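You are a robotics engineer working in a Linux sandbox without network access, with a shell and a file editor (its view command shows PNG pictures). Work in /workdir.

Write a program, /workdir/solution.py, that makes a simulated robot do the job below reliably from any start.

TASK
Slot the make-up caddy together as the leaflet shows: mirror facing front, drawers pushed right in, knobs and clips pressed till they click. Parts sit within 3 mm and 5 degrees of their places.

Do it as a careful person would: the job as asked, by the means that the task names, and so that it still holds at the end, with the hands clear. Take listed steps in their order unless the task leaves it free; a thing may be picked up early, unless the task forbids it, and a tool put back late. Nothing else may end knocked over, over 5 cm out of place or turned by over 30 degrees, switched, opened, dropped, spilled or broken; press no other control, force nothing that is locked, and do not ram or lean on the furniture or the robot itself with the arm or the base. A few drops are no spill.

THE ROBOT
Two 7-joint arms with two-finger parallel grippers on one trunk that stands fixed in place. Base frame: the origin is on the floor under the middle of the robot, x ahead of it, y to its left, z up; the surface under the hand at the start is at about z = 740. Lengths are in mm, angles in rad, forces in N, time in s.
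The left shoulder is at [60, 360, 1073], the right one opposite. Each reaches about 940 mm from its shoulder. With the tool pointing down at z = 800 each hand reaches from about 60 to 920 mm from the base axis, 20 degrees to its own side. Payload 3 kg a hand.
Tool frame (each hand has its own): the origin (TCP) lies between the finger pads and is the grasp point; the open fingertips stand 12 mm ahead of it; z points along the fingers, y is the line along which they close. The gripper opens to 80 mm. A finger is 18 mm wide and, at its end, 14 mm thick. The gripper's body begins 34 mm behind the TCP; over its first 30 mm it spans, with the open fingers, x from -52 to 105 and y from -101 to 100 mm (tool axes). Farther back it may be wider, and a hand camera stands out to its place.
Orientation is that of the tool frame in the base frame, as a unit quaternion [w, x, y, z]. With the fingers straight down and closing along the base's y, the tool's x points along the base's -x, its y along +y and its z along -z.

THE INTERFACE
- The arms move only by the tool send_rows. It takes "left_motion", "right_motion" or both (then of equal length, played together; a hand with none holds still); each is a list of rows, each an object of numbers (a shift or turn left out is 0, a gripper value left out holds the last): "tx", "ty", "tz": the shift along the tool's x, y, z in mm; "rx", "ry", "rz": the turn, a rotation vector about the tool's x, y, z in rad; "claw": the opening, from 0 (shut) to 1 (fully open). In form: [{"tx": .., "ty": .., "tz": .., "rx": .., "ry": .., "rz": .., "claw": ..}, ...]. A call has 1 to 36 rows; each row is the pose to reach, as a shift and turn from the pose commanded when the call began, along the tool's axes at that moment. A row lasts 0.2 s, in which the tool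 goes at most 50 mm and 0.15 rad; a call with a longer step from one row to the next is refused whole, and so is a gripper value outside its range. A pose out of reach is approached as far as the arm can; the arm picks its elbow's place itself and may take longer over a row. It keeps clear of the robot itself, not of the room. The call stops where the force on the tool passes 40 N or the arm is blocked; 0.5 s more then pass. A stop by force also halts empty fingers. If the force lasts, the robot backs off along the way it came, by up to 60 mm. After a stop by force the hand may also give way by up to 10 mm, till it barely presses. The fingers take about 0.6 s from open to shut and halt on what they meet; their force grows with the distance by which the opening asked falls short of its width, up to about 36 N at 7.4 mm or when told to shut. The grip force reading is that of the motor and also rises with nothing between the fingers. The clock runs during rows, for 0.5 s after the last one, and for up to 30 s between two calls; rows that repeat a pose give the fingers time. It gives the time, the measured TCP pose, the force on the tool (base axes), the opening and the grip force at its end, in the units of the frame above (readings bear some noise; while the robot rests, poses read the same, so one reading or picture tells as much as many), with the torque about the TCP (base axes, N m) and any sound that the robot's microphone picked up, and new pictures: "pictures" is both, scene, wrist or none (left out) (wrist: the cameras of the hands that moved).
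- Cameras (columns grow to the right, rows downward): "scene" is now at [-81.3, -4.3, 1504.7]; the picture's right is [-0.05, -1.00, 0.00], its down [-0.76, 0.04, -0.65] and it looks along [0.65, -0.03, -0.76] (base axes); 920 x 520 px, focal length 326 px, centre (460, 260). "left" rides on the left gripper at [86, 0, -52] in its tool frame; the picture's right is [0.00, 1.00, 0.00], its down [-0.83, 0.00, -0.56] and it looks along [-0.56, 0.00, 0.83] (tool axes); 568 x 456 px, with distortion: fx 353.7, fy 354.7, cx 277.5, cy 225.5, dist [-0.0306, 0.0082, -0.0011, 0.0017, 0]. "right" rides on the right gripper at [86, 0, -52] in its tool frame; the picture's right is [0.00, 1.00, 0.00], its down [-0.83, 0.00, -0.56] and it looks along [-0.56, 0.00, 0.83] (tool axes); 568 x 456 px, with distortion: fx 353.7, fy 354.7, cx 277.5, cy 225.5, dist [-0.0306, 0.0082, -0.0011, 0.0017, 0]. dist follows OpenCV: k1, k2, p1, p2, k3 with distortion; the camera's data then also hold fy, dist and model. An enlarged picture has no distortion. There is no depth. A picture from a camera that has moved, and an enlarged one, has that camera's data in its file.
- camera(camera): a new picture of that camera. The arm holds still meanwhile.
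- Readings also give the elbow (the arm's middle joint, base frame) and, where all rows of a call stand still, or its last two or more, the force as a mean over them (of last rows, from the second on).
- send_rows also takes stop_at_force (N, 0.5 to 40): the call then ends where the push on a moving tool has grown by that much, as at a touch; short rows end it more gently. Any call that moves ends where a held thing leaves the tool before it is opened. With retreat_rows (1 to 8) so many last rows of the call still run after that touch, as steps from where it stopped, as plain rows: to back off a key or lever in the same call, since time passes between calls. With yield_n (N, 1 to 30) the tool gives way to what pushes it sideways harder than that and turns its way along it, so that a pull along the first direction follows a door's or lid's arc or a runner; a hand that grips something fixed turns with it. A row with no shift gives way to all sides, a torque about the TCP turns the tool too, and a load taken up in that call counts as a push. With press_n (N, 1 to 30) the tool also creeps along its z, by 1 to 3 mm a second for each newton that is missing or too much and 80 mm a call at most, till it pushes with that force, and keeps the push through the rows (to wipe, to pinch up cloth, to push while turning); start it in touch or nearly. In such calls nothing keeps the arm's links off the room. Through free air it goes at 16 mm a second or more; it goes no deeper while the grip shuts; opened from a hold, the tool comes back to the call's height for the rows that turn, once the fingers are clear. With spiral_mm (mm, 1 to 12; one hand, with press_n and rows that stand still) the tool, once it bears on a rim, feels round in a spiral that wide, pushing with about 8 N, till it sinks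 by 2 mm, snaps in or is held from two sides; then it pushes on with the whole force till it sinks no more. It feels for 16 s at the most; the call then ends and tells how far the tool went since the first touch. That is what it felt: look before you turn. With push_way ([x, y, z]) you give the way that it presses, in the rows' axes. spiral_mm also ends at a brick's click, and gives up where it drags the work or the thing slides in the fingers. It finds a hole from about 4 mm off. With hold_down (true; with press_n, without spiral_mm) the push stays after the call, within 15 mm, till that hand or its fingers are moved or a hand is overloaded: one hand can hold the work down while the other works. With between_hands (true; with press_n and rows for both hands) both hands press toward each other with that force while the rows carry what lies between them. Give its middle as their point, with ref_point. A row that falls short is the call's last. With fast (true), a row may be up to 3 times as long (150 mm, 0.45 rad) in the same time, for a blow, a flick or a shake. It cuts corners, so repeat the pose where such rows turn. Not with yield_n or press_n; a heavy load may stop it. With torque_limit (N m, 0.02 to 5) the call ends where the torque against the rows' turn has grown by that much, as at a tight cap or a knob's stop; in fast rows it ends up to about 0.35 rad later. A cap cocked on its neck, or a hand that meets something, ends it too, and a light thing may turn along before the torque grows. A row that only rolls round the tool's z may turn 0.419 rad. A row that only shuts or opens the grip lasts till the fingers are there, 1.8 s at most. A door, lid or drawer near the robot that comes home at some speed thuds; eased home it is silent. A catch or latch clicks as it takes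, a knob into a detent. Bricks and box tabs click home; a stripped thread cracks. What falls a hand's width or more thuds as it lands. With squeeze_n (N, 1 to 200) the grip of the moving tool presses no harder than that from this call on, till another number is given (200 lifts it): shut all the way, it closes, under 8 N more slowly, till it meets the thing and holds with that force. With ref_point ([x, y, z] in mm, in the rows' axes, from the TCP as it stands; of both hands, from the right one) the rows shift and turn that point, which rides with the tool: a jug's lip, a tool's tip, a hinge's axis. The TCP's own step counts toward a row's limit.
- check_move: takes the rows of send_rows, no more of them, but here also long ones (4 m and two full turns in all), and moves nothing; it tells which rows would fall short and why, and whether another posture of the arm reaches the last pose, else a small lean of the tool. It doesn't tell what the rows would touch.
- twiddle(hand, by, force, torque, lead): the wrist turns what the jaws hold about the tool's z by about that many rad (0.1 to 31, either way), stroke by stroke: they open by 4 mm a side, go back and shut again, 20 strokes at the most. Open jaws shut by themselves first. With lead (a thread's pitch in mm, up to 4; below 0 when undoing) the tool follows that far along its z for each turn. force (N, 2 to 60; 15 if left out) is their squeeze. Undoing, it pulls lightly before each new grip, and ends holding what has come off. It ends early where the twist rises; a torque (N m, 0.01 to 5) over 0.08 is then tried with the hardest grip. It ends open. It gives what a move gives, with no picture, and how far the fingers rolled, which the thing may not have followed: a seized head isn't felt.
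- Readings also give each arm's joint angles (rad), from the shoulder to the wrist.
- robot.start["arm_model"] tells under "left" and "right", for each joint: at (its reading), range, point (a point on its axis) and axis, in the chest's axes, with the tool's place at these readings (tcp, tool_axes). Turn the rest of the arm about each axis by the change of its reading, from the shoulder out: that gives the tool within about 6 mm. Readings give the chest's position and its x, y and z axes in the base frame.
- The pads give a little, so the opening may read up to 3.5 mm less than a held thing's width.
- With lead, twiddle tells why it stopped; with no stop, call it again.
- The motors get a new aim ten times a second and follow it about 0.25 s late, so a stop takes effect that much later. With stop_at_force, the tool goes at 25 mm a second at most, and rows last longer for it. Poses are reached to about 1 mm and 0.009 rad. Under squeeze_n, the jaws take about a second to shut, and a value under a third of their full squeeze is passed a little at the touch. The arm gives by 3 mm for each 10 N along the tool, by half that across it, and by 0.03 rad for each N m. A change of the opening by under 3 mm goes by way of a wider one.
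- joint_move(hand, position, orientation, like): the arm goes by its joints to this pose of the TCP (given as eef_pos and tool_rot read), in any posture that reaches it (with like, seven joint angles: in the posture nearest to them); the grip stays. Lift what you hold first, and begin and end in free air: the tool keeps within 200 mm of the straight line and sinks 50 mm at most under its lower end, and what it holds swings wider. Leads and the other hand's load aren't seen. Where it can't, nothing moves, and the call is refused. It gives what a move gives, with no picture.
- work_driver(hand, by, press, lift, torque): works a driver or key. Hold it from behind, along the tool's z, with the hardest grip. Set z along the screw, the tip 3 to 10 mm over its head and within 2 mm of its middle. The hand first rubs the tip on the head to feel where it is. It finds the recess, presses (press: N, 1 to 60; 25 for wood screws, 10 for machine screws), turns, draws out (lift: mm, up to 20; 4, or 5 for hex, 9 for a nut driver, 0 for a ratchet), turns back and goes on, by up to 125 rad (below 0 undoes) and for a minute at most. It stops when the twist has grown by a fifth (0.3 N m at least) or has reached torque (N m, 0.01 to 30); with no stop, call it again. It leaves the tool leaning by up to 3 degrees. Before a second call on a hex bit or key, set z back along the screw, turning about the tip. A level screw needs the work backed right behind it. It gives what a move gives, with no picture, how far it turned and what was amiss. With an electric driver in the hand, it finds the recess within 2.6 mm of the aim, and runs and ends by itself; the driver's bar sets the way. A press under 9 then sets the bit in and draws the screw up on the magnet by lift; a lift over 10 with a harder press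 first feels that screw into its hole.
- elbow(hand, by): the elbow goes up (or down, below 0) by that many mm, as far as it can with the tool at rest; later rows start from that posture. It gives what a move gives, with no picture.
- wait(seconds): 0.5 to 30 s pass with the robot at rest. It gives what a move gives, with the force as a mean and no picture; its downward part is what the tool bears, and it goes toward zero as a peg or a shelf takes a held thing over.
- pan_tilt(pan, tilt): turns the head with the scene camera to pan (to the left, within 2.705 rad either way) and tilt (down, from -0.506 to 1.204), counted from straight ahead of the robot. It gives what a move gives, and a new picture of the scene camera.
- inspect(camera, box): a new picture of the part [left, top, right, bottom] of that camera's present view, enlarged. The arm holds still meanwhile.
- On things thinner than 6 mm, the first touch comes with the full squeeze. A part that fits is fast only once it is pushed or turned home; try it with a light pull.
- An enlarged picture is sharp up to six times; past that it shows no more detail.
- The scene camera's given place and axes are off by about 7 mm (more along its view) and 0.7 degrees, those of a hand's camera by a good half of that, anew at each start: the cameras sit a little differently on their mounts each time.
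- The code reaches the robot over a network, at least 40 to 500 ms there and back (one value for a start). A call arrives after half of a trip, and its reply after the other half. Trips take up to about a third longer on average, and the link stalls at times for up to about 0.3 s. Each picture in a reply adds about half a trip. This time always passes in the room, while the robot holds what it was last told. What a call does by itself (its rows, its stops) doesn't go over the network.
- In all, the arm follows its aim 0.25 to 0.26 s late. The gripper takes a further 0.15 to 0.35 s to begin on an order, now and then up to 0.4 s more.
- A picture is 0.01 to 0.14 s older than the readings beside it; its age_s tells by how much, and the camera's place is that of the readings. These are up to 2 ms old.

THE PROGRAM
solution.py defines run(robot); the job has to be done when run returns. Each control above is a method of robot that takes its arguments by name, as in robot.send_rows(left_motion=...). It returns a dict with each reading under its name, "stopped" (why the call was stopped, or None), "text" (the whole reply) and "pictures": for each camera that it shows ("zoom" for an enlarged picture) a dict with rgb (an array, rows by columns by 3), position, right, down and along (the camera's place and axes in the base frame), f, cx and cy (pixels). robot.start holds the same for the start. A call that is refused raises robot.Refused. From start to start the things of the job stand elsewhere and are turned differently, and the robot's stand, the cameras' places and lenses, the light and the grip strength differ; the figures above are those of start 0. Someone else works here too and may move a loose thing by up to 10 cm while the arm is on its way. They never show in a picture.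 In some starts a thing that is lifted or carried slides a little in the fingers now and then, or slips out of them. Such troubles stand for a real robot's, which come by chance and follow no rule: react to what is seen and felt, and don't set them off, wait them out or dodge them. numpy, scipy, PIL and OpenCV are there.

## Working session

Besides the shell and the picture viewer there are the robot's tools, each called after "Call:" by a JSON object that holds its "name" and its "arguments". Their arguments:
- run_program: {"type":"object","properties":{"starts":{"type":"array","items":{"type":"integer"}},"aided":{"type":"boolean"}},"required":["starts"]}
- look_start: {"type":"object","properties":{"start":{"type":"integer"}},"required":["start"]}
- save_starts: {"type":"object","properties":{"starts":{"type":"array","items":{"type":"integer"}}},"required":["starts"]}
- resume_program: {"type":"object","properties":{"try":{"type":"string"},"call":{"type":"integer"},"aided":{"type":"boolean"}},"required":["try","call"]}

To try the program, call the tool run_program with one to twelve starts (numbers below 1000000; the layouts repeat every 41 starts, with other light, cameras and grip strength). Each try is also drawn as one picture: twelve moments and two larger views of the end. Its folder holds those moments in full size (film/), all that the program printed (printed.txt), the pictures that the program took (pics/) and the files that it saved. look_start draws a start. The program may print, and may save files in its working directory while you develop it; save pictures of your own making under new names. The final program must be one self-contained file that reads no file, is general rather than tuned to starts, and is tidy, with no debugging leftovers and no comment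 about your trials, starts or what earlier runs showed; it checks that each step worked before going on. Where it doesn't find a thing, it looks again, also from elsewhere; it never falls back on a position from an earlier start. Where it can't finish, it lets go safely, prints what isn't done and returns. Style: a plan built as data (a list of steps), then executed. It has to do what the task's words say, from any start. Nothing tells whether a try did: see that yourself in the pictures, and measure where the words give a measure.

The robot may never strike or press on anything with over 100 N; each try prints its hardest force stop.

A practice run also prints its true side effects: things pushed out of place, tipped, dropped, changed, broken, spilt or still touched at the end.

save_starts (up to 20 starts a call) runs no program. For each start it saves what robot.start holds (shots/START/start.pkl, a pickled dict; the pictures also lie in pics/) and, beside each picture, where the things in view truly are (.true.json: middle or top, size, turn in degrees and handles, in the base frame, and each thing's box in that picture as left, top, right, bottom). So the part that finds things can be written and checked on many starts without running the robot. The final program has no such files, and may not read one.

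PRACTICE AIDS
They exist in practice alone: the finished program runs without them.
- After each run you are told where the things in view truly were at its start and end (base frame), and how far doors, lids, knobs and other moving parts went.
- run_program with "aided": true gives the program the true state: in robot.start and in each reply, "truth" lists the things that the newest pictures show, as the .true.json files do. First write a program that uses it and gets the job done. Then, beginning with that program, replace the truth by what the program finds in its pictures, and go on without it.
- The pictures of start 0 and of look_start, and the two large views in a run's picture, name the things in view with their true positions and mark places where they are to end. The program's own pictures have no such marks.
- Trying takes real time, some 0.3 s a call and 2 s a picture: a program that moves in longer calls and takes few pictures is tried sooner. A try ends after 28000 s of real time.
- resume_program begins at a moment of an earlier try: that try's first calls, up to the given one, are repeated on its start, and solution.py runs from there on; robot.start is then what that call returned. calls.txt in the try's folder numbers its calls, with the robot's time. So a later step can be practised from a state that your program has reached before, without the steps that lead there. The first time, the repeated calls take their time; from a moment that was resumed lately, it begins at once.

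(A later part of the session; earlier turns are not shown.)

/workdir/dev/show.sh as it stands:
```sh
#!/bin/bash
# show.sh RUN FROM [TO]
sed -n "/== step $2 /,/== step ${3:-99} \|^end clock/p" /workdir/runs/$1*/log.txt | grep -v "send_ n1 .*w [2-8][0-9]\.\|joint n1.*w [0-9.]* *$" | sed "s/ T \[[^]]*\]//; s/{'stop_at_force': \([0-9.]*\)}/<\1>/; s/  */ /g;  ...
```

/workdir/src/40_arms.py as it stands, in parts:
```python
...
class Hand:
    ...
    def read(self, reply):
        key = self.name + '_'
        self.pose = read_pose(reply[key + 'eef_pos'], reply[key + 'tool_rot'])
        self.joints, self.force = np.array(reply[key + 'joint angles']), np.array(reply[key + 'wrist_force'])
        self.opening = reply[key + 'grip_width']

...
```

Call:
{"name": "run_program", "arguments": {"starts": [3,4,5,7,8,9,10,11,12,13], "aided": true}}

```text
start 3: the program ran to its end; ended at 2878 s after 1229 calls; force stops 1, the hardest at 40 N; side effects: none; picture: runs/024_start3/film.png
truly, at the start (base frame, mm): caddy base middle [437.0, -99.0, 746.0], turned -3.0 degrees; sloping side wall middle [578.0, 138.0, 792.0], turned -90.0 degrees; left post wall middle [578.0, 52.0, 830.0], turned -90.0 degrees; sloping side wall middle [578.0, 96.0, 792.0], turned -90.0 degrees; right post wall middle [578.0, 15.0, 830.0], turned -90.0 degrees; pocket front middle [701.0, 140.0, 772.0], turned 90.0 degrees; pocket divider middle [746.0, 140.0, 782.0], turned 90.0 degrees; pocket front middle [701.0, 44.0, 772.0], turned -90.0 degrees; pocket divider middle [746.0, 44.0, 782.0], turned -90.0 degrees; arched mirror middle [790.0, 92.0, 783.0], turned -90.0 degrees; long back board middle [793.0, -175.0, 788.0], turned -90.0 degrees; drawer shelf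 middle [726.0, -390.0, 758.0], turned -90.0 degrees; window board middle [724.0, -527.0, 758.0], turned -90.0 degrees; small drawer middle [524.0, -303.0, 759.0], turned -103.0 degrees; small drawer middle [508.0, -445.0, 759.0], turned -125.0 degrees; brush cup middle [546.0, 277.0, 790.0], turned -138.0 degrees
truly, at the end (base frame, mm): caddy base middle [486.0, -81.0, 746.0], turned -1.0 degrees; sloping side wall middle [372.0, -79.0, 790.0], turned -1.0 degrees; left post wall middle [440.0, -80.0, 828.0], turned -1.0 degrees; sloping side wall middle [599.0, -82.0, 790.0], turned -1.0 degrees; right post wall middle [532.0, -81.0, 828.0], turned -1.0 degrees; pocket front middle [397.0, -125.0, 770.0], turned 179.0 degrees; pocket divider middle [398.0, -79.0, 780.0], turned 179.0 degrees; pocket front middle [572.0, -128.0, 770.0], turned -1.0 degrees; pocket divider middle [573.0, -82.0, 780.0], turned -1.0 degrees; arched mirror middle [485.0, -61.0, 901.0], turned -1.0 degrees; long back board middle [487.0, -34.0, 794.0], turned -1.0 degrees; drawer shelf middle [485.0, -85.0, 798.0], turned -1.0 degrees; window board middle [486.0, -88.0, 843.0], turned -1.0 degrees; small drawer middle [486.0, -87.0, 771.0], turned -1.0 degrees; small drawer middle [486.0, -86.0, 820.0], turned -1.0 degrees; brush cup middle [405.0, -57.0, 802.0], turned 0.0 degrees
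right post wall: 1.3 mm and 0.1 degrees from its place
clear the site: the right clip slipped out of the fingers.
left post wall: 0.7 mm and 0.2 degrees from its place
clear round the caddy: the lower knob slipped out of the fingers.
clear round the caddy: there is no room to grip the lower knob.
clear round the caddy: there is no room to grip the lower knob.
clear round the caddy: there is no room to grip the lower knob.
right side wall: 0.6 mm and 0.3 degrees from its place
left side wall: 0.7 mm and 0.2 degrees from its place
back board: 2.0 mm and 1.0 degrees from its place
right pocket front: 0.3 mm and 0.6 degrees from its place
left pocket front: 1.1 mm and 0.2 degrees from its place
right divider: 0.5 mm and 0.1 degrees from its place
left divider: 1.8 mm and 0.7 degrees from its place
shelf: 1.7 mm and 0.1 degrees from its place
window board: 1.1 mm and 0.2 degrees from its place
lower drawer: 0.3 mm and 0.3 degrees from its place
upper drawer: 0.9 mm and 0.7 degrees from its place
lower knob: 0.8 mm and 0.6 degrees from its place
upper knob: there is no room to grip the upper knob.
upper knob: 1.0 mm and 0.7 degrees from its place
mirror: 0.8 mm and 0.2 degrees from its place
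right clip: 0.8 mm and 0.7 degrees from its place
left clip: there is no room to grip the left clip.
left clip: 0.9 mm and 0.9 degrees from its place
cup: the cup does not go in.
cup: 1.2 mm and 1.1 degrees from its place
upper drawer: 1.1 mm and 1.8 degrees from its place
The caddy is assembled.

start 4: the program ran to its end; ended at 1739 s after 892 calls; force stops 0; side effects: none; picture: runs/024_start4/film.png
truly, at the start (base frame, mm): caddy base middle [503.0, -160.0, 746.0], turned 8.0 degrees; sloping side wall middle [578.0, 138.0, 792.0], turned -90.0 degrees; left post wall middle [578.0, 51.0, 830.0], turned -90.0 degrees; sloping side wall middle [578.0, 96.0, 792.0], turned -90.0 degrees; right post wall middle [578.0, 15.0, 830.0], turned -90.0 degrees; pocket front middle [701.0, 140.0, 772.0], turned 90.0 degrees; pocket divider middle [746.0, 140.0, 782.0], turned 90.0 degrees; pocket front middle [701.0, 44.0, 772.0], turned -90.0 degrees; pocket divider middle [746.0, 44.0, 782.0], turned -90.0 degrees; arched mirror middle [790.0, 92.0, 783.0], turned -90.0 degrees; long back board middle [793.0, -175.0, 788.0], turned -90.0 degrees; drawer shelf middle [726.0, -390.0, 758.0], turned -90.0 degrees; window board middle [724.0, -527.0, 758.0], turned -90.0 degrees; small drawer middle [503.0, -394.0, 759.0], turned -87.0 degrees; small drawer middle [573.0, -505.0, 759.0], turned -85.0 degrees; brush cup middle [462.0, 235.0, 790.0], turned 112.0 degrees
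truly, at the end (base frame, mm): caddy base middle [487.0, -80.0, 746.0], turned 1.0 degrees; sloping side wall middle [374.0, -83.0, 790.0], turned 1.0 degrees; left post wall middle [442.0, -81.0, 828.0], turned 1.0 degrees; sloping side wall middle [601.0, -77.0, 790.0], turned 1.0 degrees; right post wall middle [534.0, -79.0, 828.0], turned 1.0 degrees; pocket front middle [401.0, -128.0, 770.0], turned -179.0 degrees; pocket divider middle [400.0, -82.0, 780.0], turned -179.0 degrees; pocket front middle [576.0, -124.0, 770.0], turned 2.0 degrees; pocket divider middle [575.0, -78.0, 780.0], turned 1.0 degrees; arched mirror middle [487.0, -60.0, 901.0], turned 2.0 degrees; long back board middle [487.0, -33.0, 794.0], turned -178.0 degrees; window board middle [488.0, -88.0, 843.0], turned 2.0 degrees; small drawer middle [488.0, -86.0, 820.0], turned 1.0 degrees; small drawer middle [488.0, -86.0, 771.0], turned 1.0 degrees; brush cup middle [407.0, -59.0, 802.0], turned -179.0 degrees; drawer knob middle [489.0, -141.0, 820.0], turned -179.0 degrees
right post wall: 0.7 mm and 0.1 degrees from its place
left post wall: the left post wall slipped out of the fingers.
left post wall: 0.6 mm and 0.3 degrees from its place
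right side wall: 1.1 mm and 0.4 degrees from its place
left side wall: 0.5 mm and 0.4 degrees from its place
back board: 0.6 mm and 0.4 degrees from its place
right pocket front: 0.4 mm and 0.7 degrees from its place
left pocket front: 0.5 mm and 0.4 degrees from its place
right divider: 0.9 mm and 0.2 degrees from its place
left divider: 0.7 mm and 0.3 degrees from its place
shelf: 0.7 mm and 0.2 degrees from its place
window board: 1.0 mm and 0.1 degrees from its place
lower drawer: 1.1 mm and 0.5 degrees from its place
upper drawer: the upper drawer slipped out of the fingers.
upper drawer: 2.3 mm and 1.7 degrees from its place
lower knob: 0.8 mm and 0.4 degrees from its place
upper knob: 0.7 mm and 0.4 degrees from its place
mirror: 1.2 mm and 0.4 degrees from its place
right clip: 0.8 mm and 1.2 degrees from its place
left clip: 0.3 mm and 0.5 degrees from its place
cup: the cup does not go in.
cup: 1.1 mm and 1.2 degrees from its place
The caddy is assembled.

start 5: the program ran to its end; ended at 4098 s after 1876 calls; force stops 1, the hardest at 46 N; side effects: none; picture: runs/024_start5/film.png
truly, at the start (base frame, mm): caddy base middle [504.0, -124.0, 746.0], turned -47.0 degrees; sloping side wall middle [578.0, 188.0, 792.0], turned -90.0 degrees; left post wall middle [578.0, 102.0, 830.0], turned -90.0 degrees; sloping side wall middle [578.0, 146.0, 792.0], turned -90.0 degrees; right post wall middle [578.0, 65.0, 830.0], turned -90.0 degrees; pocket front middle [701.0, 190.0, 772.0], turned 90.0 degrees; pocket divider middle [746.0, 190.0, 782.0], turned 90.0 degrees; pocket front middle [701.0, 94.0, 772.0], turned -90.0 degrees; pocket divider middle [746.0, 94.0, 782.0], turned -90.0 degrees; arched mirror middle [790.0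, 142.0, 783.0], turned -90.0 degrees; long back board middle [793.0, -125.0, 788.0], turned -90.0 degrees; drawer shelf middle [726.0, -340.0, 758.0], turned -90.0 degrees; window board middle [724.0, -477.0, 758.0], turned -90.0 degrees; small drawer middle [450.0, -343.0, 759.0], turned -73.0 degrees; small drawer middle [591.0, -360.0, 759.0], turned -100.0 degrees; brush cup middle [774.0, 262.0, 790.0], turned 0.0 degrees
truly, at the end (base frame, mm): caddy base middle [579.0, -81.0, 746.0], turned 2.0 degrees; sloping side wall middle [466.0, -86.0, 790.0], turned 2.0 degrees; left post wall middle [533.0, -83.0, 828.0], turned 2.0 degrees; sloping side wall middle [693.0, -77.0, 790.0], turned 2.0 degrees; right post wall middle [625.0, -79.0, 828.0], turned 2.0 degrees; pocket front middle [473.0, 320.0, 766.0], turned 0.0 degrees; pocket divider middle [492.0, -85.0, 780.0], turned -178.0 degrees; pocket front middle [669.0, -123.0, 770.0], turned 2.0 degrees; pocket divider middle [667.0, -78.0, 780.0], turned 2.0 degrees; arched mirror middle [577.0, -62.0, 901.0], turned 2.0 degrees; long back board middle [577.0, -34.0, 794.0], turned 2.0 degrees; window board middle [580.0, -88.0, 843.0], turned 2.0 degrees; small drawer middle [580.0, -87.0, 820.0], turned 2.0 degrees; small drawer middle [580.0, -87.0, 771.0], turned 2.0 degrees; brush cup middle [495.0, -61.0, 802.0], turned -178.0 degrees; drawer knob middle [582.0, -143.0, 820.0], turned -178.0 degrees
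pocket front slipped out of the fingers.
left pocket front: there is no room to grip the left pocket front.
left pocket front: there is no room to grip the left pocket front.
left pocket front: there is no room to grip the left pocket front.
left pocket front: there is no room to grip the left pocket front.
left pocket front: there is no room to grip the left pocket front.
left pocket front: there is no room to grip the left pocket front.
left pocket front: there is no room to grip the left pocket front.
left pocket front: there is no room to grip the left pocket front.
left pocket front: there is no room to grip the left pocket front.
GAVE UP left pocket front
right divider: 0.3 mm and 0.2 degrees from its place
left divider: 0.8 mm and 0.2 degrees from its place
shelf: 0.7 mm and 0.3 degrees from its place
window board: 0.5 mm and 0.2 degrees from its place
lower drawer: the lower drawer slipped out of the fingers.
lower drawer: 1.1 mm and 0.3 degrees from its place
upper drawer: 0.9 mm and 0.3 degrees from its place
lower knob: 0.9 mm and 1.1 degrees from its place
upper knob: 0.4 mm and 0.2 degrees from its place
mirror: 0.8 mm and 0.1 degrees from its place
right clip: 0.2 mm and 1.1 degrees from its place
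left clip: there is no room to grip the left clip.
left clip: there is no room to grip the left clip.
left clip: there is no room to grip the left clip.
left clip: there is no room to grip the left clip.
left clip: there is no room to grip the left clip.
left clip: there is no room to grip the left clip.
left clip: there is no room to grip the left clip.
left clip: there is no room to grip the left clip.
left clip: there is no room to grip the left clip.
left clip: there is no room to grip the left clip.
GAVE UP left clip
cup: the cup does not go in.
cup: 1.8 mm and 1.2 degrees from its place
look it over: the left pocket front is not held as it has to be.
look it over: the left pocket front is not held as it has to be.
look it over: the right arm was stopped on its way.
look it over: the left pocket front is not held as it has to be.
look it over: the left pocket front is not held as it has to be.
look it over: the left pocket front is not held as it has to be.
look it over: the left pocket front is not held as it has to be.
look it over: the left pocket front is not held as it has to be.
look it over: the left pocket front is not held as it has to be.
look it over: the right arm was stopped on its way.
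GAVE UP look it over
Not done: look it over.

start 7: the program ran to its end; ended at 4060 s after 1558 calls; force stops 2, the hardest at 60 N; side effects: none; picture: runs/024_start7/film.png
truly, at the start (base frame, mm): caddy base middle [487.0, -50.0, 746.0], turned -173.0 degrees; sloping side wall middle [628.0, 238.0, 792.0], turned -90.0 degrees; left post wall middle [628.0, 152.0, 830.0], turned -90.0 degrees; sloping side wall middle [628.0, 196.0, 792.0], turned -90.0 degrees; right post wall middle [628.0, 115.0, 830.0], turned -90.0 degrees; pocket front middle [751.0, 240.0, 772.0], turned 90.0 degrees; pocket divider middle [796.0, 240.0, 782.0], turned 90.0 degrees; pocket front middle [751.0, 144.0, 772.0], turned -90.0 degrees; pocket divider middle [796.0, 144.0, 782.0], turned -90.0 degrees; arched mirror middle [840.0, 192.0, 783.0], turned -90.0 degrees; long back board middle [843.0, -75.0, 788.0], turned -90.0 degrees; drawer shelf middle [776.0, -290.0, 758.0], turned -90.0 degrees; window board middle [772.0, -427.0, 758.0], turned -91.0 degrees; small drawer middle [536.0, -216.0, 759.0], turned -78.0 degrees; small drawer middle [633.0, -383.0, 759.0], turned -119.0 degrees; brush cup middle [562.0, 318.0, 790.0], turned 37.0 degrees
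truly, at the end (base frame, mm): caddy base middle [591.0, -51.0, 746.0], turned -3.0 degrees; sloping side wall middle [478.0, -45.0, 790.0], turned -3.0 degrees; left post wall middle [551.0, -2.0, 811.0], turned -6.0 degrees; sloping side wall middle [705.0, -57.0, 790.0], turned -3.0 degrees; right post wall middle [665.0, 34.0, 807.0], turned 9.0 degrees; pocket front middle [502.0, -93.0, 770.0], turned 177.0 degrees; pocket divider middle [504.0, -47.0, 780.0], turned 177.0 degrees; pocket front middle [677.0, -101.0, 770.0], turned -3.0 degrees; pocket divider middle [679.0, -55.0, 780.0], turned -3.0 degrees; arched mirror middle [603.0, 96.0, 775.0], turned 8.0 degrees; long back board middle [510.0, 73.0, 782.0], turned 163.0 degrees; drawer shelf middle [600.0, 106.0, 764.0], turned 0.0 degrees; window board middle [617.0, 128.0, 797.0], turned 13.0 degrees; small drawer middle [559.0, 216.0, 781.0], turned 3.0 degrees; small drawer middle [596.0, -98.0, 771.0], turned -2.0 degrees; brush cup middle [510.0, -20.0, 802.0], turned 178.0 degrees
right post wall: 0.8 mm and 0.2 degrees from its place
left post wall: 0.3 mm and 0.1 degrees from its place
right side wall: 0.2 mm and 0.4 degrees from its place
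left side wall: 0.7 mm and 0.3 degrees from its place
back board: 0.6 mm and 0.5 degrees from its place
right pocket front: 0.3 mm and 0.7 degrees from its place
left pocket front: 0.9 mm and 0.5 degrees from its place
right divider: 0.5 mm and 0.3 degrees from its place
left divider: 0.4 mm and 0.2 degrees from its place
shelf: 0.7 mm and 0.1 degrees from its place
window board: 1.1 mm and 0.2 degrees from its place
lower drawer: 1.2 mm and 0.1 degrees from its place
upper drawer: 0.7 mm and 0.6 degrees from its place
lower knob: 1.2 mm and 0.2 degrees from its place
upper knob: 0.5 mm and 0.4 degrees from its place
mirror: 1.0 mm and 0.1 degrees from its place
right clip: 0.7 mm and 0.5 degrees from its place
left clip: 0.6 mm and 1.1 degrees from its place
cup: there is no room to grip the cup.
cup: there is no room to grip the cup.
cup: there is no room to grip the cup.
cup: there is no room to grip the cup.
cup: there is no room to grip the cup.
cup: there is no room to grip the cup.
cup: there is no room to grip the cup.
cup: there is no room to grip the cup.
cup: there is no room to grip the cup.
cup: there is no room to grip the cup.
GAVE UP cup
look it over: the shelf does not sit right.
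look it over: the shelf could not be gripped.
look it over: not found: base.
look it over: not found: base.
GAVE UP look it over
left hand: the left arm was stopped on its way.
The caddy is assembled.
left hand: not found: shelf.

start 8: the program ran to its end; ended at 1881 s after 894 calls; force stops 0; side effects: none; picture: runs/024_start8/film.png
truly, at the start (base frame, mm): caddy base middle [487.0, -68.0, 746.0], turned -123.0 degrees; sloping side wall middle [578.0, 238.0, 792.0], turned -90.0 degrees; left post wall middle [578.0, 152.0, 830.0], turned -90.0 degrees; sloping side wall middle [578.0, 196.0, 792.0], turned -90.0 degrees; right post wall middle [578.0, 115.0, 830.0], turned -90.0 degrees; pocket front middle [701.0, 240.0, 772.0], turned 90.0 degrees; pocket divider middle [746.0, 240.0, 782.0], turned 90.0 degrees; pocket front middle [701.0, 144.0, 772.0], turned -90.0 degrees; pocket divider middle [746.0, 144.0, 782.0], turned -90.0 degrees; arched mirror middle [790.0, 192.0, 783.0], turned -90.0 degrees; long back board middle [793.0, -75.0, 788.0], turned -90.0 degrees; drawer shelf middle [730.0, -302.0, 754.0], turned -94.0 degrees; window board middle [728.0, -430.0, 758.0], turned -87.0 degrees; small drawer middle [530.0, -279.0, 759.0], turned -93.0 degrees; small drawer middle [502.0, -420.0, 759.0], turned -60.0 degrees; brush cup middle [547.0, 300.0, 790.0], turned -162.0 degrees
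truly, at the end (base frame, mm): caddy base middle [488.0, -50.0, 746.0], turned 0.0 degrees; sloping side wall middle [374.0, -49.0, 790.0], turned 0.0 degrees; left post wall middle [442.0, -50.0, 828.0], turned 0.0 degrees; sloping side wall middle [601.0, -50.0, 790.0], turned 0.0 degrees; right post wall middle [534.0, -50.0, 828.0], turned 0.0 degrees; pocket front middle [400.0, -95.0, 770.0], turned 180.0 degrees; pocket divider middle [401.0, -49.0, 780.0], turned 179.0 degrees; pocket front middle [575.0, -96.0, 770.0], turned 0.0 degrees; pocket divider middle [576.0, -50.0, 780.0], turned 0.0 degrees; arched mirror middle [488.0, -30.0, 901.0], turned 0.0 degrees; long back board middle [488.0, -3.0, 794.0], turned 180.0 degrees; drawer shelf middle [488.0, -53.0, 798.0], turned 0.0 degrees; window board middle [488.0, -57.0, 843.0], turned 0.0 degrees; small drawer middle [488.0, -56.0, 771.0], turned 0.0 degrees; small drawer middle [488.0, -56.0, 820.0], turned 0.0 degrees; brush cup middle [408.0, -25.0, 802.0], turned -1.0 degrees
right post wall: 2.4 mm and 0.8 degrees from its place
left post wall: 0.4 mm and 0.4 degrees from its place
right side wall: 0.6 mm and 0.2 degrees from its place
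left side wall: 1.0 mm and 0.1 degrees from its place
back board: 0.6 mm and 0.3 degrees from its place
right pocket front: 0.4 mm and 1.0 degrees from its place
left pocket front: 0.5 mm and 0.4 degrees from its place
right divider: 0.7 mm and 0.3 degrees from its place
left divider: 0.3 mm and 0.2 degrees from its place
shelf: 0.8 mm and 0.2 degrees from its place
window board: 0.9 mm and 0.1 degrees from its place
lower drawer: 0.5 mm and 0.3 degrees from its place
upper drawer: 0.4 mm and 0.5 degrees from its place
lower knob: 0.7 mm and 0.6 degrees from its place
upper knob: 0.9 mm and 0.7 degrees from its place
mirror: 1.0 mm and 0.2 degrees from its place
right clip: 0.4 mm and 1.0 degrees from its place
left clip: 0.3 mm and 1.1 degrees from its place
cup: the cup does not go in.
cup: 1.1 mm and 0.9 degrees from its place
The caddy is assembled.

start 9: the program ran to its end; ended at 1416 s after 719 calls; force stops 1, the hardest at 40 N; side effects: kit drawer is still touched; picture: runs/024_start9/film.png
truly, at the start (base frame, mm): caddy base middle [563.0, -97.0, 746.0], turned -88.0 degrees; sloping side wall middle [578.0, 238.0, 792.0], turned -90.0 degrees; left post wall middle [578.0, 151.0, 830.0], turned -90.0 degrees; sloping side wall middle [578.0, 196.0, 792.0], turned -90.0 degrees; right post wall middle [578.0, 115.0, 830.0], turned -90.0 degrees; pocket front middle [701.0, 240.0, 772.0], turned 90.0 degrees; pocket divider middle [746.0, 240.0, 782.0], turned 90.0 degrees; pocket front middle [701.0, 144.0, 772.0], turned -90.0 degrees; pocket divider middle [746.0, 144.0, 782.0], turned -90.0 degrees; arched mirror middle [790.0, 192.0, 783.0], turned -90.0 degrees; long back board middle [793.0, -75.0, 788.0], turned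 -90.0 degrees; drawer shelf middle [726.0, -290.0, 758.0], turned -90.0 degrees; window board middle [724.0, -427.0, 758.0], turned -90.0 degrees; small drawer middle [503.0, -289.0, 759.0], turned -88.0 degrees; small drawer middle [514.0, -414.0, 759.0], turned -80.0 degrees; brush cup middle [404.0, 122.0, 790.0], turned 138.0 degrees
truly, at the end (base frame, mm): caddy base middle [485.0, -61.0, 746.0], turned 0.0 degrees; sloping side wall middle [372.0, -60.0, 790.0], turned 0.0 degrees; left post wall middle [439.0, -60.0, 828.0], turned 0.0 degrees; sloping side wall middle [599.0, -62.0, 790.0], turned 0.0 degrees; right post wall middle [531.0, -61.0, 828.0], turned 0.0 degrees; pocket front middle [398.0, -106.0, 770.0], turned 179.0 degrees; pocket divider middle [398.0, -60.0, 780.0], turned 179.0 degrees; pocket front middle [573.0, -108.0, 770.0], turned 0.0 degrees; pocket divider middle [573.0, -62.0, 780.0], turned 0.0 degrees; arched mirror middle [790.0, 192.0, 783.0], turned -90.0 degrees; long back board middle [486.0, -14.0, 794.0], turned 180.0 degrees; drawer shelf middle [485.0, -65.0, 798.0], turned -1.0 degrees; window board middle [485.0, -68.0, 843.0], turned 0.0 degrees; small drawer middle [485.0, -66.0, 771.0], turned 0.0 degrees; small drawer middle [508.0, -356.0, 867.0], turned -62.0 degrees; brush cup middle [650.0, 380.0, 790.0], turned 138.0 degrees
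0.5 degrees from its place
left pocket front: 0.3 mm and 0.2 degrees from its place
right divider: 1.1 mm and 0.4 degrees from its place
left divider: 0.4 mm and 0.2 degrees from its place
shelf: 0.6 mm and 0.2 degrees from its place
window board: 0.9 mm and 0.5 degrees from its place
lower drawer: 0.9 mm and 0.3 degrees from its place
upper drawer: the right arm was stopped on its way.
upper drawer: there is no free way for the right hand.
upper drawer: there is no free way for the right hand.
upper drawer: there is no free way for the right hand.
upper drawer: there is no free way for the right hand.
upper drawer: there is no free way for the right hand.
upper drawer: there is no free way for the right hand.
upper drawer: there is no free way for the right hand.
upper drawer: there is no free way for the right hand.
upper drawer: there is no free way for the right hand.
GAVE UP upper drawer
right hand: there is no free way for the right hand.
right hand: there is no free way for the right hand.
lower knob: there is no room to grip the lower knob.
lower knob: there is no free way for the right hand.
lower knob: there is no free way for the right hand.
lower knob: there is no free way for the right hand.
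lower knob: there is no free way for the right hand.
lower knob: there is no free way for the right hand.
lower knob: there is no free way for the right hand.
lower knob: there is no free way for the right hand.
lower knob: there is no free way for the right hand.
lower knob: there is no free way for the right hand.
GAVE UP lower knob
right hand: there is no free way for the right hand.
right hand: there is no free way for the right hand.
upper knob: there is no room to grip the upper knob.
upper knob: there is no free way for the right hand.
upper knob: there is no free way for the right hand.
upper knob: there is no free way for the right hand.
upper knob: there is no free way for the right hand.
upper knob: there is no free way for the right hand.
upper knob: there is no free way for the right hand.
upper knob: there is no free way for the right hand.
upper knob: there is no free way for the right hand.
upper knob: there is no free way for the right hand.
GAVE UP upper knob
right hand: there is no free way for the right hand.
right hand: there is no free way for the right hand.
Not done: upper knob; mirror; right clip; left clip; cup; look it over.
right hand: there is no free way for the right hand.
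right hand: there is no free way for the right hand.

start 10: the program ran to its end; ended at 2110 s after 1071 calls; force stops 0; side effects: none; picture: runs/024_start10/film.png
truly, at the start (base frame, mm): caddy base middle [489.0, -35.0, 746.0], turned 38.0 degrees; sloping side wall middle [578.0, 238.0, 792.0], turned -90.0 degrees; left post wall middle [578.0, 152.0, 830.0], turned -90.0 degrees; sloping side wall middle [578.0, 196.0, 792.0], turned -90.0 degrees; right post wall middle [578.0, 115.0, 830.0], turned -90.0 degrees; pocket front middle [701.0, 240.0, 772.0], turned 90.0 degrees; pocket divider middle [746.0, 240.0, 782.0], turned 90.0 degrees; pocket front middle [701.0, 144.0, 772.0], turned -90.0 degrees; pocket divider middle [746.0, 144.0, 782.0], turned -90.0 degrees; arched mirror middle [790.0, 192.0, 783.0], turned -90.0 degrees; long back board middle [793.0, -75.0, 788.0], turned -90.0 degrees; drawer shelf middle [731.0, -298.0, 758.0], turned -92.0 degrees; window board middle [724.0, -427.0, 758.0], turned -90.0 degrees; small drawer middle [493.0, -245.0, 759.0], turned -90.0 degrees; small drawer middle [460.0, -440.0, 759.0], turned -76.0 degrees; brush cup middle [381.0, 282.0, 790.0], turned -40.0 degrees
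truly, at the end (base frame, mm): caddy base middle [487.0, -51.0, 746.0], turned 0.0 degrees; sloping side wall middle [374.0, -52.0, 790.0], turned 0.0 degrees; left post wall middle [441.0, -51.0, 828.0], turned 0.0 degrees; sloping side wall middle [601.0, -51.0, 790.0], turned 0.0 degrees; right post wall middle [533.0, -51.0, 828.0], turned 0.0 degrees; pocket front middle [400.0, -98.0, 770.0], turned 180.0 degrees; pocket divider middle [400.0, -52.0, 780.0], turned 180.0 degrees; pocket front middle [575.0, -97.0, 770.0], turned 1.0 degrees; pocket divider middle [575.0, -51.0, 780.0], turned 0.0 degrees; arched mirror middle [488.0, -32.0, 901.0], turned 0.0 degrees; long back board middle [487.0, -4.0, 794.0], turned 0.0 degrees; window board middle [487.0, -59.0, 843.0], turned 0.0 degrees; small drawer middle [487.0, -58.0, 771.0], turned 0.0 degrees; small drawer middle [488.0, -57.0, 820.0], turned 0.0 degrees; brush cup middle [406.0, -28.0, 802.0], turned 0.0 degrees; drawer knob middle [487.0, -113.0, 771.0], turned 0.0 degrees
right post wall: 0.6 mm and 0.3 degrees from its place
left post wall: 0.3 mm and 0.3 degrees from its place
right side wall: 0.2 mm and 0.3 degrees from its place
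left side wall: 0.4 mm and 0.2 degrees from its place
back board: 0.5 mm and 0.3 degrees from its place
right pocket front: 0.8 mm and 0.6 degrees from its place
left pocket front: 0.5 mm and 0.5 degrees from its place
right divider: 0.6 mm and 0.4 degrees from its place
left divider: 0.8 mm and 0.2 degrees from its place
shelf: 0.5 mm and 0.2 degrees from its place
window board: 0.8 mm and 0.1 degrees from its place
lower drawer: the lower drawer slipped out of the fingers.
lower drawer: 0.8 mm and 0.2 degrees from its place
upper drawer: 0.5 mm and 0.3 degrees from its place
lower knob: 1.2 mm and 0.6 degrees from its place
upper knob: 0.4 mm and 0.4 degrees from its place
mirror: 0.7 mm and 0.3 degrees from its place
right clip: 0.7 mm and 0.7 degrees from its place
left clip: 0.6 mm and 2.1 degrees from its place
cup: the cup slipped out of the fingers.
cup: the cup slipped out of the fingers.
cup: the cup slipped out of the fingers.
cup: 0.7 mm and 0.3 degrees from its place
upper drawer: 1.3 mm and 1.0 degrees from its place
The caddy is assembled.

start 11: the program ran to its end; ended at 1688 s after 893 calls; force stops 0; side effects: none; picture: runs/024_start11/film.png
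truly, at the start (base frame, mm): caddy base middle [553.0, -43.0, 746.0], turned -87.0 degrees; sloping side wall middle [578.0, 238.0, 792.0], turned -90.0 degrees; left post wall middle [578.0, 152.0, 830.0], turned -90.0 degrees; sloping side wall middle [578.0, 196.0, 792.0], turned -90.0 degrees; right post wall middle [578.0, 115.0, 830.0], turned -90.0 degrees; pocket front middle [701.0, 240.0, 772.0], turned 90.0 degrees; pocket divider middle [746.0, 240.0, 782.0], turned 90.0 degrees; pocket front middle [701.0, 144.0, 772.0], turned -90.0 degrees; pocket divider middle [746.0, 144.0, 782.0], turned -90.0 degrees; arched mirror middle [790.0, 192.0, 783.0], turned -90.0 degrees; long back board middle [793.0, -75.0, 788.0], turned -90.0 degrees; drawer shelf middle [732.0, -306.0, 755.0], turned -89.0 degrees; window board middle [724.0, -427.0, 758.0], turned -90.0 degrees; small drawer middle [519.0, -261.0, 759.0], turned -101.0 degrees; small drawer middle [571.0, -464.0, 759.0], turned -112.0 degrees; brush cup middle [721.0, 394.0, 790.0], turned 155.0 degrees
truly, at the end (base frame, mm): caddy base middle [487.0, -53.0, 746.0], turned -1.0 degrees; sloping side wall middle [373.0, -52.0, 790.0], turned -1.0 degrees; left post wall middle [441.0, -53.0, 828.0], turned -1.0 degrees; sloping side wall middle [601.0, -55.0, 790.0], turned -1.0 degrees; right post wall middle [533.0, -54.0, 828.0], turned -1.0 degrees; pocket front middle [399.0, -98.0, 770.0], turned 179.0 degrees; pocket divider middle [400.0, -52.0, 780.0], turned 179.0 degrees; pocket front middle [574.0, -101.0, 770.0], turned 0.0 degrees; pocket divider middle [575.0, -54.0, 780.0], turned -1.0 degrees; arched mirror middle [488.0, -34.0, 901.0], turned -1.0 degrees; long back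 board middle [488.0, -6.0, 794.0], turned 179.0 degrees; window board middle [487.0, -61.0, 843.0], turned -1.0 degrees; small drawer middle [487.0, -60.0, 771.0], turned -1.0 degrees; small drawer middle [487.0, -59.0, 820.0], turned 0.0 degrees; brush cup middle [407.0, -28.0, 802.0], turned -1.0 degrees; drawer knob middle [487.0, -115.0, 820.0], turned 180.0 degrees
right post wall: 0.5 mm and 0.2 degrees from its place
left post wall: 0.4 mm and 0.3 degrees from its place
right side wall: 0.4 mm and 0.3 degrees from its place
left side wall: 1.4 mm and 0.3 degrees from its place
back board: 0.9 mm and 0.1 degrees from its place
right pocket front: 0.1 mm and 0.4 degrees from its place
left pocket front: 0.5 mm and 0.1 degrees from its place
right divider: 0.4 mm and 0.2 degrees from its place
left divider: 0.4 mm and 0.4 degrees from its place
shelf: 1.4 mm and 0.3 degrees from its place
window board: 0.5 mm and 0.2 degrees from its place
lower drawer: 1.1 mm and 0.2 degrees from its place
upper drawer: 1.1 mm and 1.3 degrees from its place
lower knob: 1.3 mm and 0.4 degrees from its place
upper knob: 1.0 mm and 0.6 degrees from its place
mirror: 1.5 mm and 0.1 degrees from its place
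right clip: 1.1 mm and 2.5 degrees from its place
left clip: there is no room to grip the left clip.
left clip: there is no room to grip the left clip.
left clip: 0.9 mm and 1.6 degrees from its place
cup: 1.2 mm and 1.3 degrees from its place
The caddy is assembled.

start 12: the program ran to its end; ended at 1660 s after 866 calls; force stops 0; side effects: none; picture: runs/024_start12/film.png
truly, at the start (base frame, mm): caddy base middle [477.0, -44.0, 746.0], turned -38.0 degrees; sloping side wall middle [578.0, 238.0, 792.0], turned -90.0 degrees; left post wall middle [578.0, 152.0, 830.0], turned -90.0 degrees; sloping side wall middle [578.0, 196.0, 792.0], turned -90.0 degrees; right post wall middle [578.0, 115.0, 830.0], turned -90.0 degrees; pocket front middle [701.0, 240.0, 772.0], turned 90.0 degrees; pocket divider middle [746.0, 240.0, 782.0], turned 90.0 degrees; pocket front middle [701.0, 144.0, 772.0], turned -90.0 degrees; pocket divider middle [746.0, 144.0, 782.0], turned -90.0 degrees; arched mirror middle [790.0, 192.0, 783.0], turned -90.0 degrees; long back board middle [793.0, -75.0, 788.0], turned -90.0 degrees; drawer shelf middle [726.0, -290.0, 758.0], turned -90.0 degrees; window board middle [724.0, -427.0, 758.0], turned -90.0 degrees; small drawer middle [596.0, -262.0, 759.0], turned -56.0 degrees; small drawer middle [529.0, -463.0, 759.0], turned -70.0 degrees; brush cup middle [681.0, 346.0, 790.0], turned 104.0 degrees
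truly, at the end (base frame, mm): caddy base middle [485.0, -54.0, 746.0], turned -1.0 degrees; sloping side wall middle [372.0, -51.0, 790.0], turned -1.0 degrees; left post wall middle [439.0, -53.0, 828.0], turned -1.0 degrees; sloping side wall middle [598.0, -56.0, 790.0], turned -1.0 degrees; right post wall middle [531.0, -54.0, 828.0], turned -1.0 degrees; pocket front middle [397.0, -98.0, 770.0], turned 178.0 degrees; pocket divider middle [398.0, -52.0, 780.0], turned 178.0 degrees; pocket front middle [572.0, -102.0, 770.0], turned -1.0 degrees; pocket divider middle [573.0, -56.0, 780.0], turned -1.0 degrees; arched mirror middle [486.0, -34.0, 901.0], turned -1.0 degrees; long back board middle [486.0, -6.0, 794.0], turned -1.0 degrees; window board middle [485.0, -61.0, 843.0], turned -1.0 degrees; small drawer middle [485.0, -60.0, 771.0], turned -1.0 degrees; small drawer middle [485.0, -59.0, 820.0], turned -1.0 degrees; brush cup middle [403.0, -29.0, 802.0], turned 179.0 degrees; drawer knob middle [484.0, -115.0, 820.0], turned 179.0 degrees
right post wall: 1.3 mm and 0.2 degrees from its place
left post wall: 0.7 mm and 0.2 degrees from its place
right side wall: 0.8 mm and 0.1 degrees from its place
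left side wall: 0.9 mm and 0.2 degrees from its place
back board: 0.6 mm and 0.5 degrees from its place
right pocket front: 0.6 mm and 0.8 degrees from its place
left pocket front: 0.4 mm and 0.2 degrees from its place
right divider: 0.5 mm and 0.2 degrees from its place
left divider: 0.3 mm and 0.3 degrees from its place
shelf: 1.2 mm and 0.3 degrees from its place
window board: 1.0 mm and 0.2 degrees from its place
lower drawer: 1.0 mm and 0.5 degrees from its place
upper drawer: 1.4 mm and 1.2 degrees from its place
lower knob: 1.5 mm and 0.3 degrees from its place
upper knob: 0.5 mm and 0.5 degrees from its place
mirror: 1.0 mm and 0.3 degrees from its place
right clip: 0.3 mm and 1.4 degrees from its place
left clip: 0.5 mm and 0.9 degrees from its place
cup: 1.6 mm and 1.5 degrees from its place
upper drawer: 0.9 mm and 0.3 degrees from its place
The caddy is assembled.

start 13: the program ran to its end; ended at 2719 s after 1266 calls; force stops 0; side effects: none; picture: runs/024_start13/film.png
truly, at the start (base frame, mm): caddy base middle [480.0, -75.0, 746.0], turned -173.0 degrees; sloping side wall middle [578.0, 238.0, 792.0], turned -90.0 degrees; left post wall middle [578.0, 152.0, 830.0], turned -90.0 degrees; sloping side wall middle [578.0, 196.0, 792.0], turned -90.0 degrees; right post wall middle [578.0, 115.0, 830.0], turned -90.0 degrees; pocket front middle [701.0, 240.0, 772.0], turned 90.0 degrees; pocket divider middle [746.0, 240.0, 782.0], turned 90.0 degrees; pocket front middle [701.0, 144.0, 772.0], turned -90.0 degrees; pocket divider middle [746.0, 144.0, 782.0], turned -90.0 degrees; arched mirror middle [790.0, 192.0, 783.0], turned -90.0 degrees; long back board middle [793.0, -75.0, 788.0], turned -90.0 degrees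; drawer shelf middle [726.0, -290.0, 758.0], turned -90.0 degrees; window board middle [726.0, -427.0, 758.0], turned -88.0 degrees; small drawer middle [482.0, -225.0, 759.0], turned -83.0 degrees; small drawer middle [587.0, -463.0, 759.0], turned -75.0 degrees; brush cup middle [687.0, -66.0, 790.0], turned -45.0 degrees
truly, at the end (base frame, mm): caddy base middle [492.0, -59.0, 746.0], turned 0.0 degrees; sloping side wall middle [378.0, -60.0, 790.0], turned 0.0 degrees; left post wall middle [446.0, -60.0, 828.0], turned 0.0 degrees; sloping side wall middle [605.0, -59.0, 790.0], turned 0.0 degrees; right post wall middle [538.0, -59.0, 828.0], turned 0.0 degrees; pocket front middle [405.0, -106.0, 770.0], turned -180.0 degrees; pocket divider middle [404.0, -60.0, 780.0], turned -180.0 degrees; pocket front middle [580.0, -105.0, 770.0], turned 0.0 degrees; pocket divider middle [579.0, -59.0, 780.0], turned 0.0 degrees; arched mirror middle [790.0, 192.0, 783.0], turned -90.0 degrees; long back board middle [491.0, -12.0, 794.0], turned -180.0 degrees; drawer shelf middle [492.0, -64.0, 798.0], turned 1.0 degrees; window board middle [492.0, -67.0, 843.0], turned 1.0 degrees; small drawer middle [491.0, -65.0, 771.0], turned 0.0 degrees; small drawer middle [492.0, -66.0, 820.0], turned 1.0 degrees; brush cup middle [411.0, -37.0, 802.0], turned -180.0 degrees
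right post wall: 0.7 mm and 0.2 degrees from its place
left post wall: 0.9 mm and 0.3 degrees from its place
right side wall: 0.3 mm and 0.2 degrees from its place
left side wall: 1.0 mm and 0.3 degrees from its place
back board: 1.6 mm and 0.6 degrees from its place
right pocket front: 0.4 mm and 0.5 degrees from its place
left pocket front: 0.8 mm and 0.4 degrees from its place
right divider: 0.3 mm and 0.1 degrees from its place
left divider: 0.7 mm and 0.3 degrees from its place
shelf: 0.8 mm and 0.3 degrees from its place
window board: 1.2 mm and 0.2 degrees from its place
lower drawer: the lower drawer slipped out of the fingers.
lower drawer: 0.4 mm and 0.3 degrees from its place
upper drawer: 0.9 mm and 1.1 degrees from its place
lower knob: 0.7 mm and 0.5 degrees from its place
upper knob: 1.0 mm and 0.7 degrees from its place
mirror: there is no room to grip the mirror.
mirror: there is no room to grip the mirror.
mirror: there is no room to grip the mirror.
mirror: there is no room to grip the mirror.
mirror: there is no room to grip the mirror.
mirror: there is no room to grip the mirror.
mirror: there is no room to grip the mirror.
mirror: there is no room to grip the mirror.
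mirror: there is no room to grip the mirror.
mirror: there is no room to grip the mirror.
GAVE UP mirror
right clip: 1.1 mm and 1.0 degrees from its place
left clip: 0.5 mm and 1.3 degrees from its place
cup: 0.3 mm and 0.4 degrees from its place
look it over: there is no room to grip the mirror.
look it over: there is no room to grip the mirror.
upper drawer: 1.7 mm and 0.2 degrees from its place
look it over: there is no room to grip the mirror.
shelf: 0.5 mm and 0.1 degrees from its place
look it over: there is no room to grip the mirror.
shelf: 0.3 mm and 0.4 degrees from its place
look it over: there is no room to grip the mirror.
shelf: 0.5 mm and 0.6 degrees from its place
look it over: there is no room to grip the mirror.
look it over: the shelf does not sit right.
look it over: not found: shelf.
GAVE UP look it over
The caddy is assembled.
```

```bash
cd /workdir
cp -r src src_bak_2300; grep -h "^end" runs/024*/log.txt; W=190 dev/show.sh 024_start13 19 20 | head -24; grep "mirror" runs/024_start13/log.txt | head -6
```

```text
end clock 2110 real 2901 calls 1071 rss 403 cpu 352
end clock 1688 real 2444 calls 891 rss 393 cpu 238
end clock 1660 real 2300 calls 865 rss 455 cpu 254
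end clock 2719 real 3473 calls 1266 rss 407 cpu 448
end clock 2878 real 3961 calls 1228 rss 394 cpu 750
end clock 1739 real 2344 calls 891 rss 383 cpu 207
end clock 4097 real 5208 calls 1871 rss 515 cpu 570
end clock 4060 real 5113 calls 1558 rss 579 cpu 823
end clock 1881 real 2567 calls 894 rss 393 cpu 239
end clock 1416 real 2027 calls 718 rss 384 cpu 261
== step 19 mirror calls 750 clock 1532 real 2187
 > make_room mirror
 grasp 0.2s -3.6 left mirror [ 0. 0. 73.] z [ 0. 0. -1.] x [-1. 0. -0.] turn 0 lean 3
 < make_room 0s left
 grasp 0.2s -3.6 left mirror [ 0. 0. 73.] z [ 0. 0. -1.] x [-1. 0. -0.] turn 0 lean 3
 f173 0.2s | pocket rack [ 0.8 0.08 -0.46 -0. 0.26 -0.24] sup 0.88 n 232
 f174 0.0s | mirror [-0.17 0.3 0.15 0.28 -0.03 0.22] sup 0.94 n 87
#755 1543.3 l n6 [ 0.1 1. 48.6] -> [787.4 192.4 840.2] F [-0.6 0. 0.1] w 25.9 
#756 1545.2 l n7 [-0. 0. 22.] <6> -> [788.6 192.7 827.1] F [-0.3 0.3 -1.3] w 25.9 STOP stopped in row 6 (left hand): force 
#757 1546.3 l n2 [ 0. 0. -0.7] -> [786.9 192.6 827.7] F [0.3 0.1 0.6] w 25.9 
#758 1548.5 l n8 [ -0.5 -1.2 -50.6] -> [782.8 192. 878.4] F [ 0.3 -0.8 -0.4] w 25.9 
 grasp 0.4s -5.9 left mirror [ 0. 0. 73.] z [ 0. 0. -1.] x [-1. 0. -0.] turn 0 lean 3
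 f175 0.3s | pocket rack [-0.13 -0.05 -0.02 -0.01 0.21 -0.04] sup 0.89 n 230
 f176 0.1s | mirror [-0.08 0.06 0.18 0.07 -0.05 0.04] sup 0.91 n 89
#763 1554.9 l n6 [ 0.1 0.1 48. ] -> [786.8 193. 839.7] F [ 0.2 -0.2 -0.2] w 26.0 
#764 1556.9 l n7 [ 0. 0. 22.] <6> -> [788.4 193.3 825. ] F [ 0.3 -0.8 -0.8] w 26.0 STOP stopped in row 7 (left hand): force 
#765 1558.0 l n2 [ 0. 0. -0.7] -> [788.3 193.2 824.9] F [0.4 0.3 1.5] w 26.0 
#766 1560.2 l n8 [ -0.9 -0.5 -52.6] -> [784. 192.7 877.4] F [ 0.8 -0.7 0.4] w 26.0 
 grasp 0.3s -6.8 left mirror [ 0. 0. 73.] z [ 0. 0. -1.] x [-1. 0. -0.] turn 0 lean 3
 f177 0.3s | pocket rack [-0.2 -0.08 -0.23 -0.02 0.12 -0.02] sup 0.90 n 228
 f178 0.1s | mirror [-0.06 0.08 0.17 0.08 0.01 -0.05] sup 0.90 n 87
#771 1566.6 l n6 [-0. -0.1 48.2] -> [786.2 192.5 838.8] F [0.1 0.4 0.5] w 26.1 
#772 1568.4 l n7 [ 0. 0. 22.] <6> -> [788.1 193.8 825. ] F [ 0.2 -0.2 -0.2] w 26.1 STOP stopped in row 6 (left hand): force 
#773 1569.5 l n2 [-0. 0. -0.7] -> [787.9 193.6 826.4] F [ 0.2 -0.1 0.1] w 26.1 
  f016 0.2s | mirror [ 0.34  0.48  0.46 -0.03 -0.19  0.06] sup 0.91 n 144
  mark mirror 0.58 [790.27 192.63 746.16   0.13  -0.17 -89.93]
== step 19 mirror calls 750 clock 1532 real 2187
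  > make_room mirror
  grasp 0.2s -3.6 left mirror [ 0.  0. 73.] z [ 0.  0. -1.] x [-1.  0. -0.] turn 0 lean 3
  grasp 0.2s -3.6 left mirror [ 0.  0. 73.] z [ 0.  0. -1.] x [-1.  0. -0.] turn 0 lean 3
```

```bash
cd /workdir; W=230 dev/show.sh 024_start9 16 17 | head -24; grep -B3 -A1 "STOP.*40\|STOP.*block" runs/024_start9/log.txt | cut -c1-330 | head; python - <<'EOF'
import json
print(open('/workdir/runs/024_start9/calls.txt').read().split('\n')[560:563])
EOF
```

```text
== step 16 upper drawer calls 625 clock 1240 real 1736
 grasp 0.1s -5.7 right upper drawer [-43.25 -27. 33. ] z [ 0. 0.34 -0.94] x [-0. -0.94 -0.34] turn 0 lean 0
 > make_room upper drawer
 grasp 0.1s -5.7 right upper drawer [-43.25 -27. 33. ] z [ 0. 0.34 -0.94] x [-0. -0.94 -0.34] turn 0 lean 0
 < make_room 0s right
 grasp 0.1s -5.7 right upper drawer [-43.25 -27. 33. ] z [ 0. 0.34 -0.94] x [-0. -0.94 -0.34] turn 0 lean 0
#627 1252.8 r n21 [ 303.5 1.5 -251.2] -> [ 482.1 -187.4 1214.6] F [0. 0.9 0.6] w 79.5 
 f146 0.2s | upper drawer [ 0.14 0.45 0.04 -0.06 -0.05 -0.07] sup 0.81 n 431
#632 1260.5 r n1 [0 0 0] 0.19375 -> [ 456.6 -380.1 838.7] F [0.2 0.8 0.2] w 15.3 
#633 1262.2 r n6 [-0.2 0.5 48.1] -> [ 472.1 -376.9 792.6] F [-0.4 1.5 0.9] w 15.3 
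#634 1264.2 r n7 [-0. 0. 22.] <6> -> [ 480.4 -375.7 772.7] F [-0.3 0. 0.3] w 15.3 
#635 1265.3 r n1 [0 0 0] 0.0 -> [ 480.4 -375.8 772.7] F [0.5 0.2 0. ] w 3.7 
#636 1267.7 r n9 [ -9.6 -0. -26.3] <12> -> [ 480. -375.3 800.6] F [ 0.2 -0.7 -1.5] w 3.7 
#637 1270.7 r joint n1 [0 0 0] -> [ 486.9 -358.9 809.4] F [-0.2 -0.7 -0.6] w 3.7 STOP stopped (right hand): the arm was blocked (forearm on something outside) the right forearm leant on something, up to 52 N the right forearm lean
TROUBLE the right arm was stopped on its way
 > regroup
#638 1272.6 l n7 [ 0.3 -0. -29.9] <8> -> [ 339.2 390.5 1169.6] F [ 0.6 -0.2 -0.3] w 79.6 
#639 1275.3 r n7 [ -0.1 0. -29.8] <8> -> [ 479.1 -349. 836.1] F [-0.1 0.7 -0.3] w 3.7 STOP stopped in row 7 (right hand): the arm was blocked the right forearm leant on something, up to 27 N the right forearm leant on something, u
TROUBLE in regroup there is no free way for the right hand
 > regroup
#641 1278.8 l n7 [ -0.1 0.4 -29.8] <8> -> [ 340. 390. 1170.2] F [-0.8 -0.1 -0.5] w 79.6 
#642 1280.3 r n8 [ -0.1 0.1 -30.1] <8> -> [ 474.2 -350. 850.6] F [ 0.5 0. -0.6] w 3.7 STOP stopped in row 5 (right hand): the arm was blocked the right forearm leant on something, up to 15 N the right forearm leant on something, u
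#643 1281.2 l joint n1 [0 0 0] -> [ 339.6 390.1 1139.8] F [-0.7 0.1 0.3] w 79.6 the right forearm leant on something, up to 8 N the right forearm leant on something, up to 8 N=
TROUBLE in regroup there is no free way for the right hand
  f061 0.2s | lower knob [ 0.01 -0.08  0.    0.    0.01  0.08] sup 0.74 n 86
#255 554.3 r send_ n1 [0 0 0] 0.4342264790324137  -> [518.5 338.5 814.7] F [ 0.8 -1.  -0.2] T [ 0.   -0.04 -0.01] w 35.1  
#256 555.8 r send_ n5 [-0.   0.1 48. ]   -> [529.6 359.1 772.8] F [0.1 0.1 0.1] T [ 0.    0.01 -0.02] w 35.1  
#257 557.9 r send_ n7 [-0. -0. 22.]  {'stop_at_force': 6} -> [534.7 367.7 755. ] F [-0.3 -0.2  0.1] T [-0.01  0.04  0.03] w 35.1 STOP stopped in row 7 (right hand): the force on the tool passed its limit at 40 N (the readings are from after the stop) 
#258 558.8 r send_ n2 [ 0.   0.  -0.7]   -> [534.9 367.5 756.3] F [ 0.2 -0.8  0. ] T [ 0.02 -0.01 -0.01] w 35.1  
--
#634 1264.2 r send_ n7 [-0.  0. 22.]  {'stop_at_force': 6} -> [ 480.4 -375.7  772.7] F [-0.3  0.   0.3] T [-0.02 -0.02 -0.02] w 15.3  
#635 1265.3 r send_ n1 [0 0 0] 0.0  -> [ 480.4 -375.8  772.7] F [0.5 0.2 0. ] T [-0.04 -0.03 -0.01] w 3.7  
#636 1267.7 r send_ n9 [ -9.6  -0.  -26.3]  {'stop_at_force': 12} -> [ 480.  -375.3  800.6] F [ 0.2 -0.7 -1.5] T [ 0.03  0.03 -0.02] w 3.7  
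#637 1270.7 r joint n1 [0 0 0]   -> [ 486.9 -358.9  809.4] F [-0.2 -0.7 -0.6] T [-0.02  0.01 -0.01] w 3.7 STOP stopped (right hand): the arm was blocked (forearm on something outside) the right forearm leant on something, up to 52 N the right forearm leant on something, up to 52 N=
['561 1119.5 s send_rows', '562 1120.7 s send_rows', '563 1120.7 s inspect']
```

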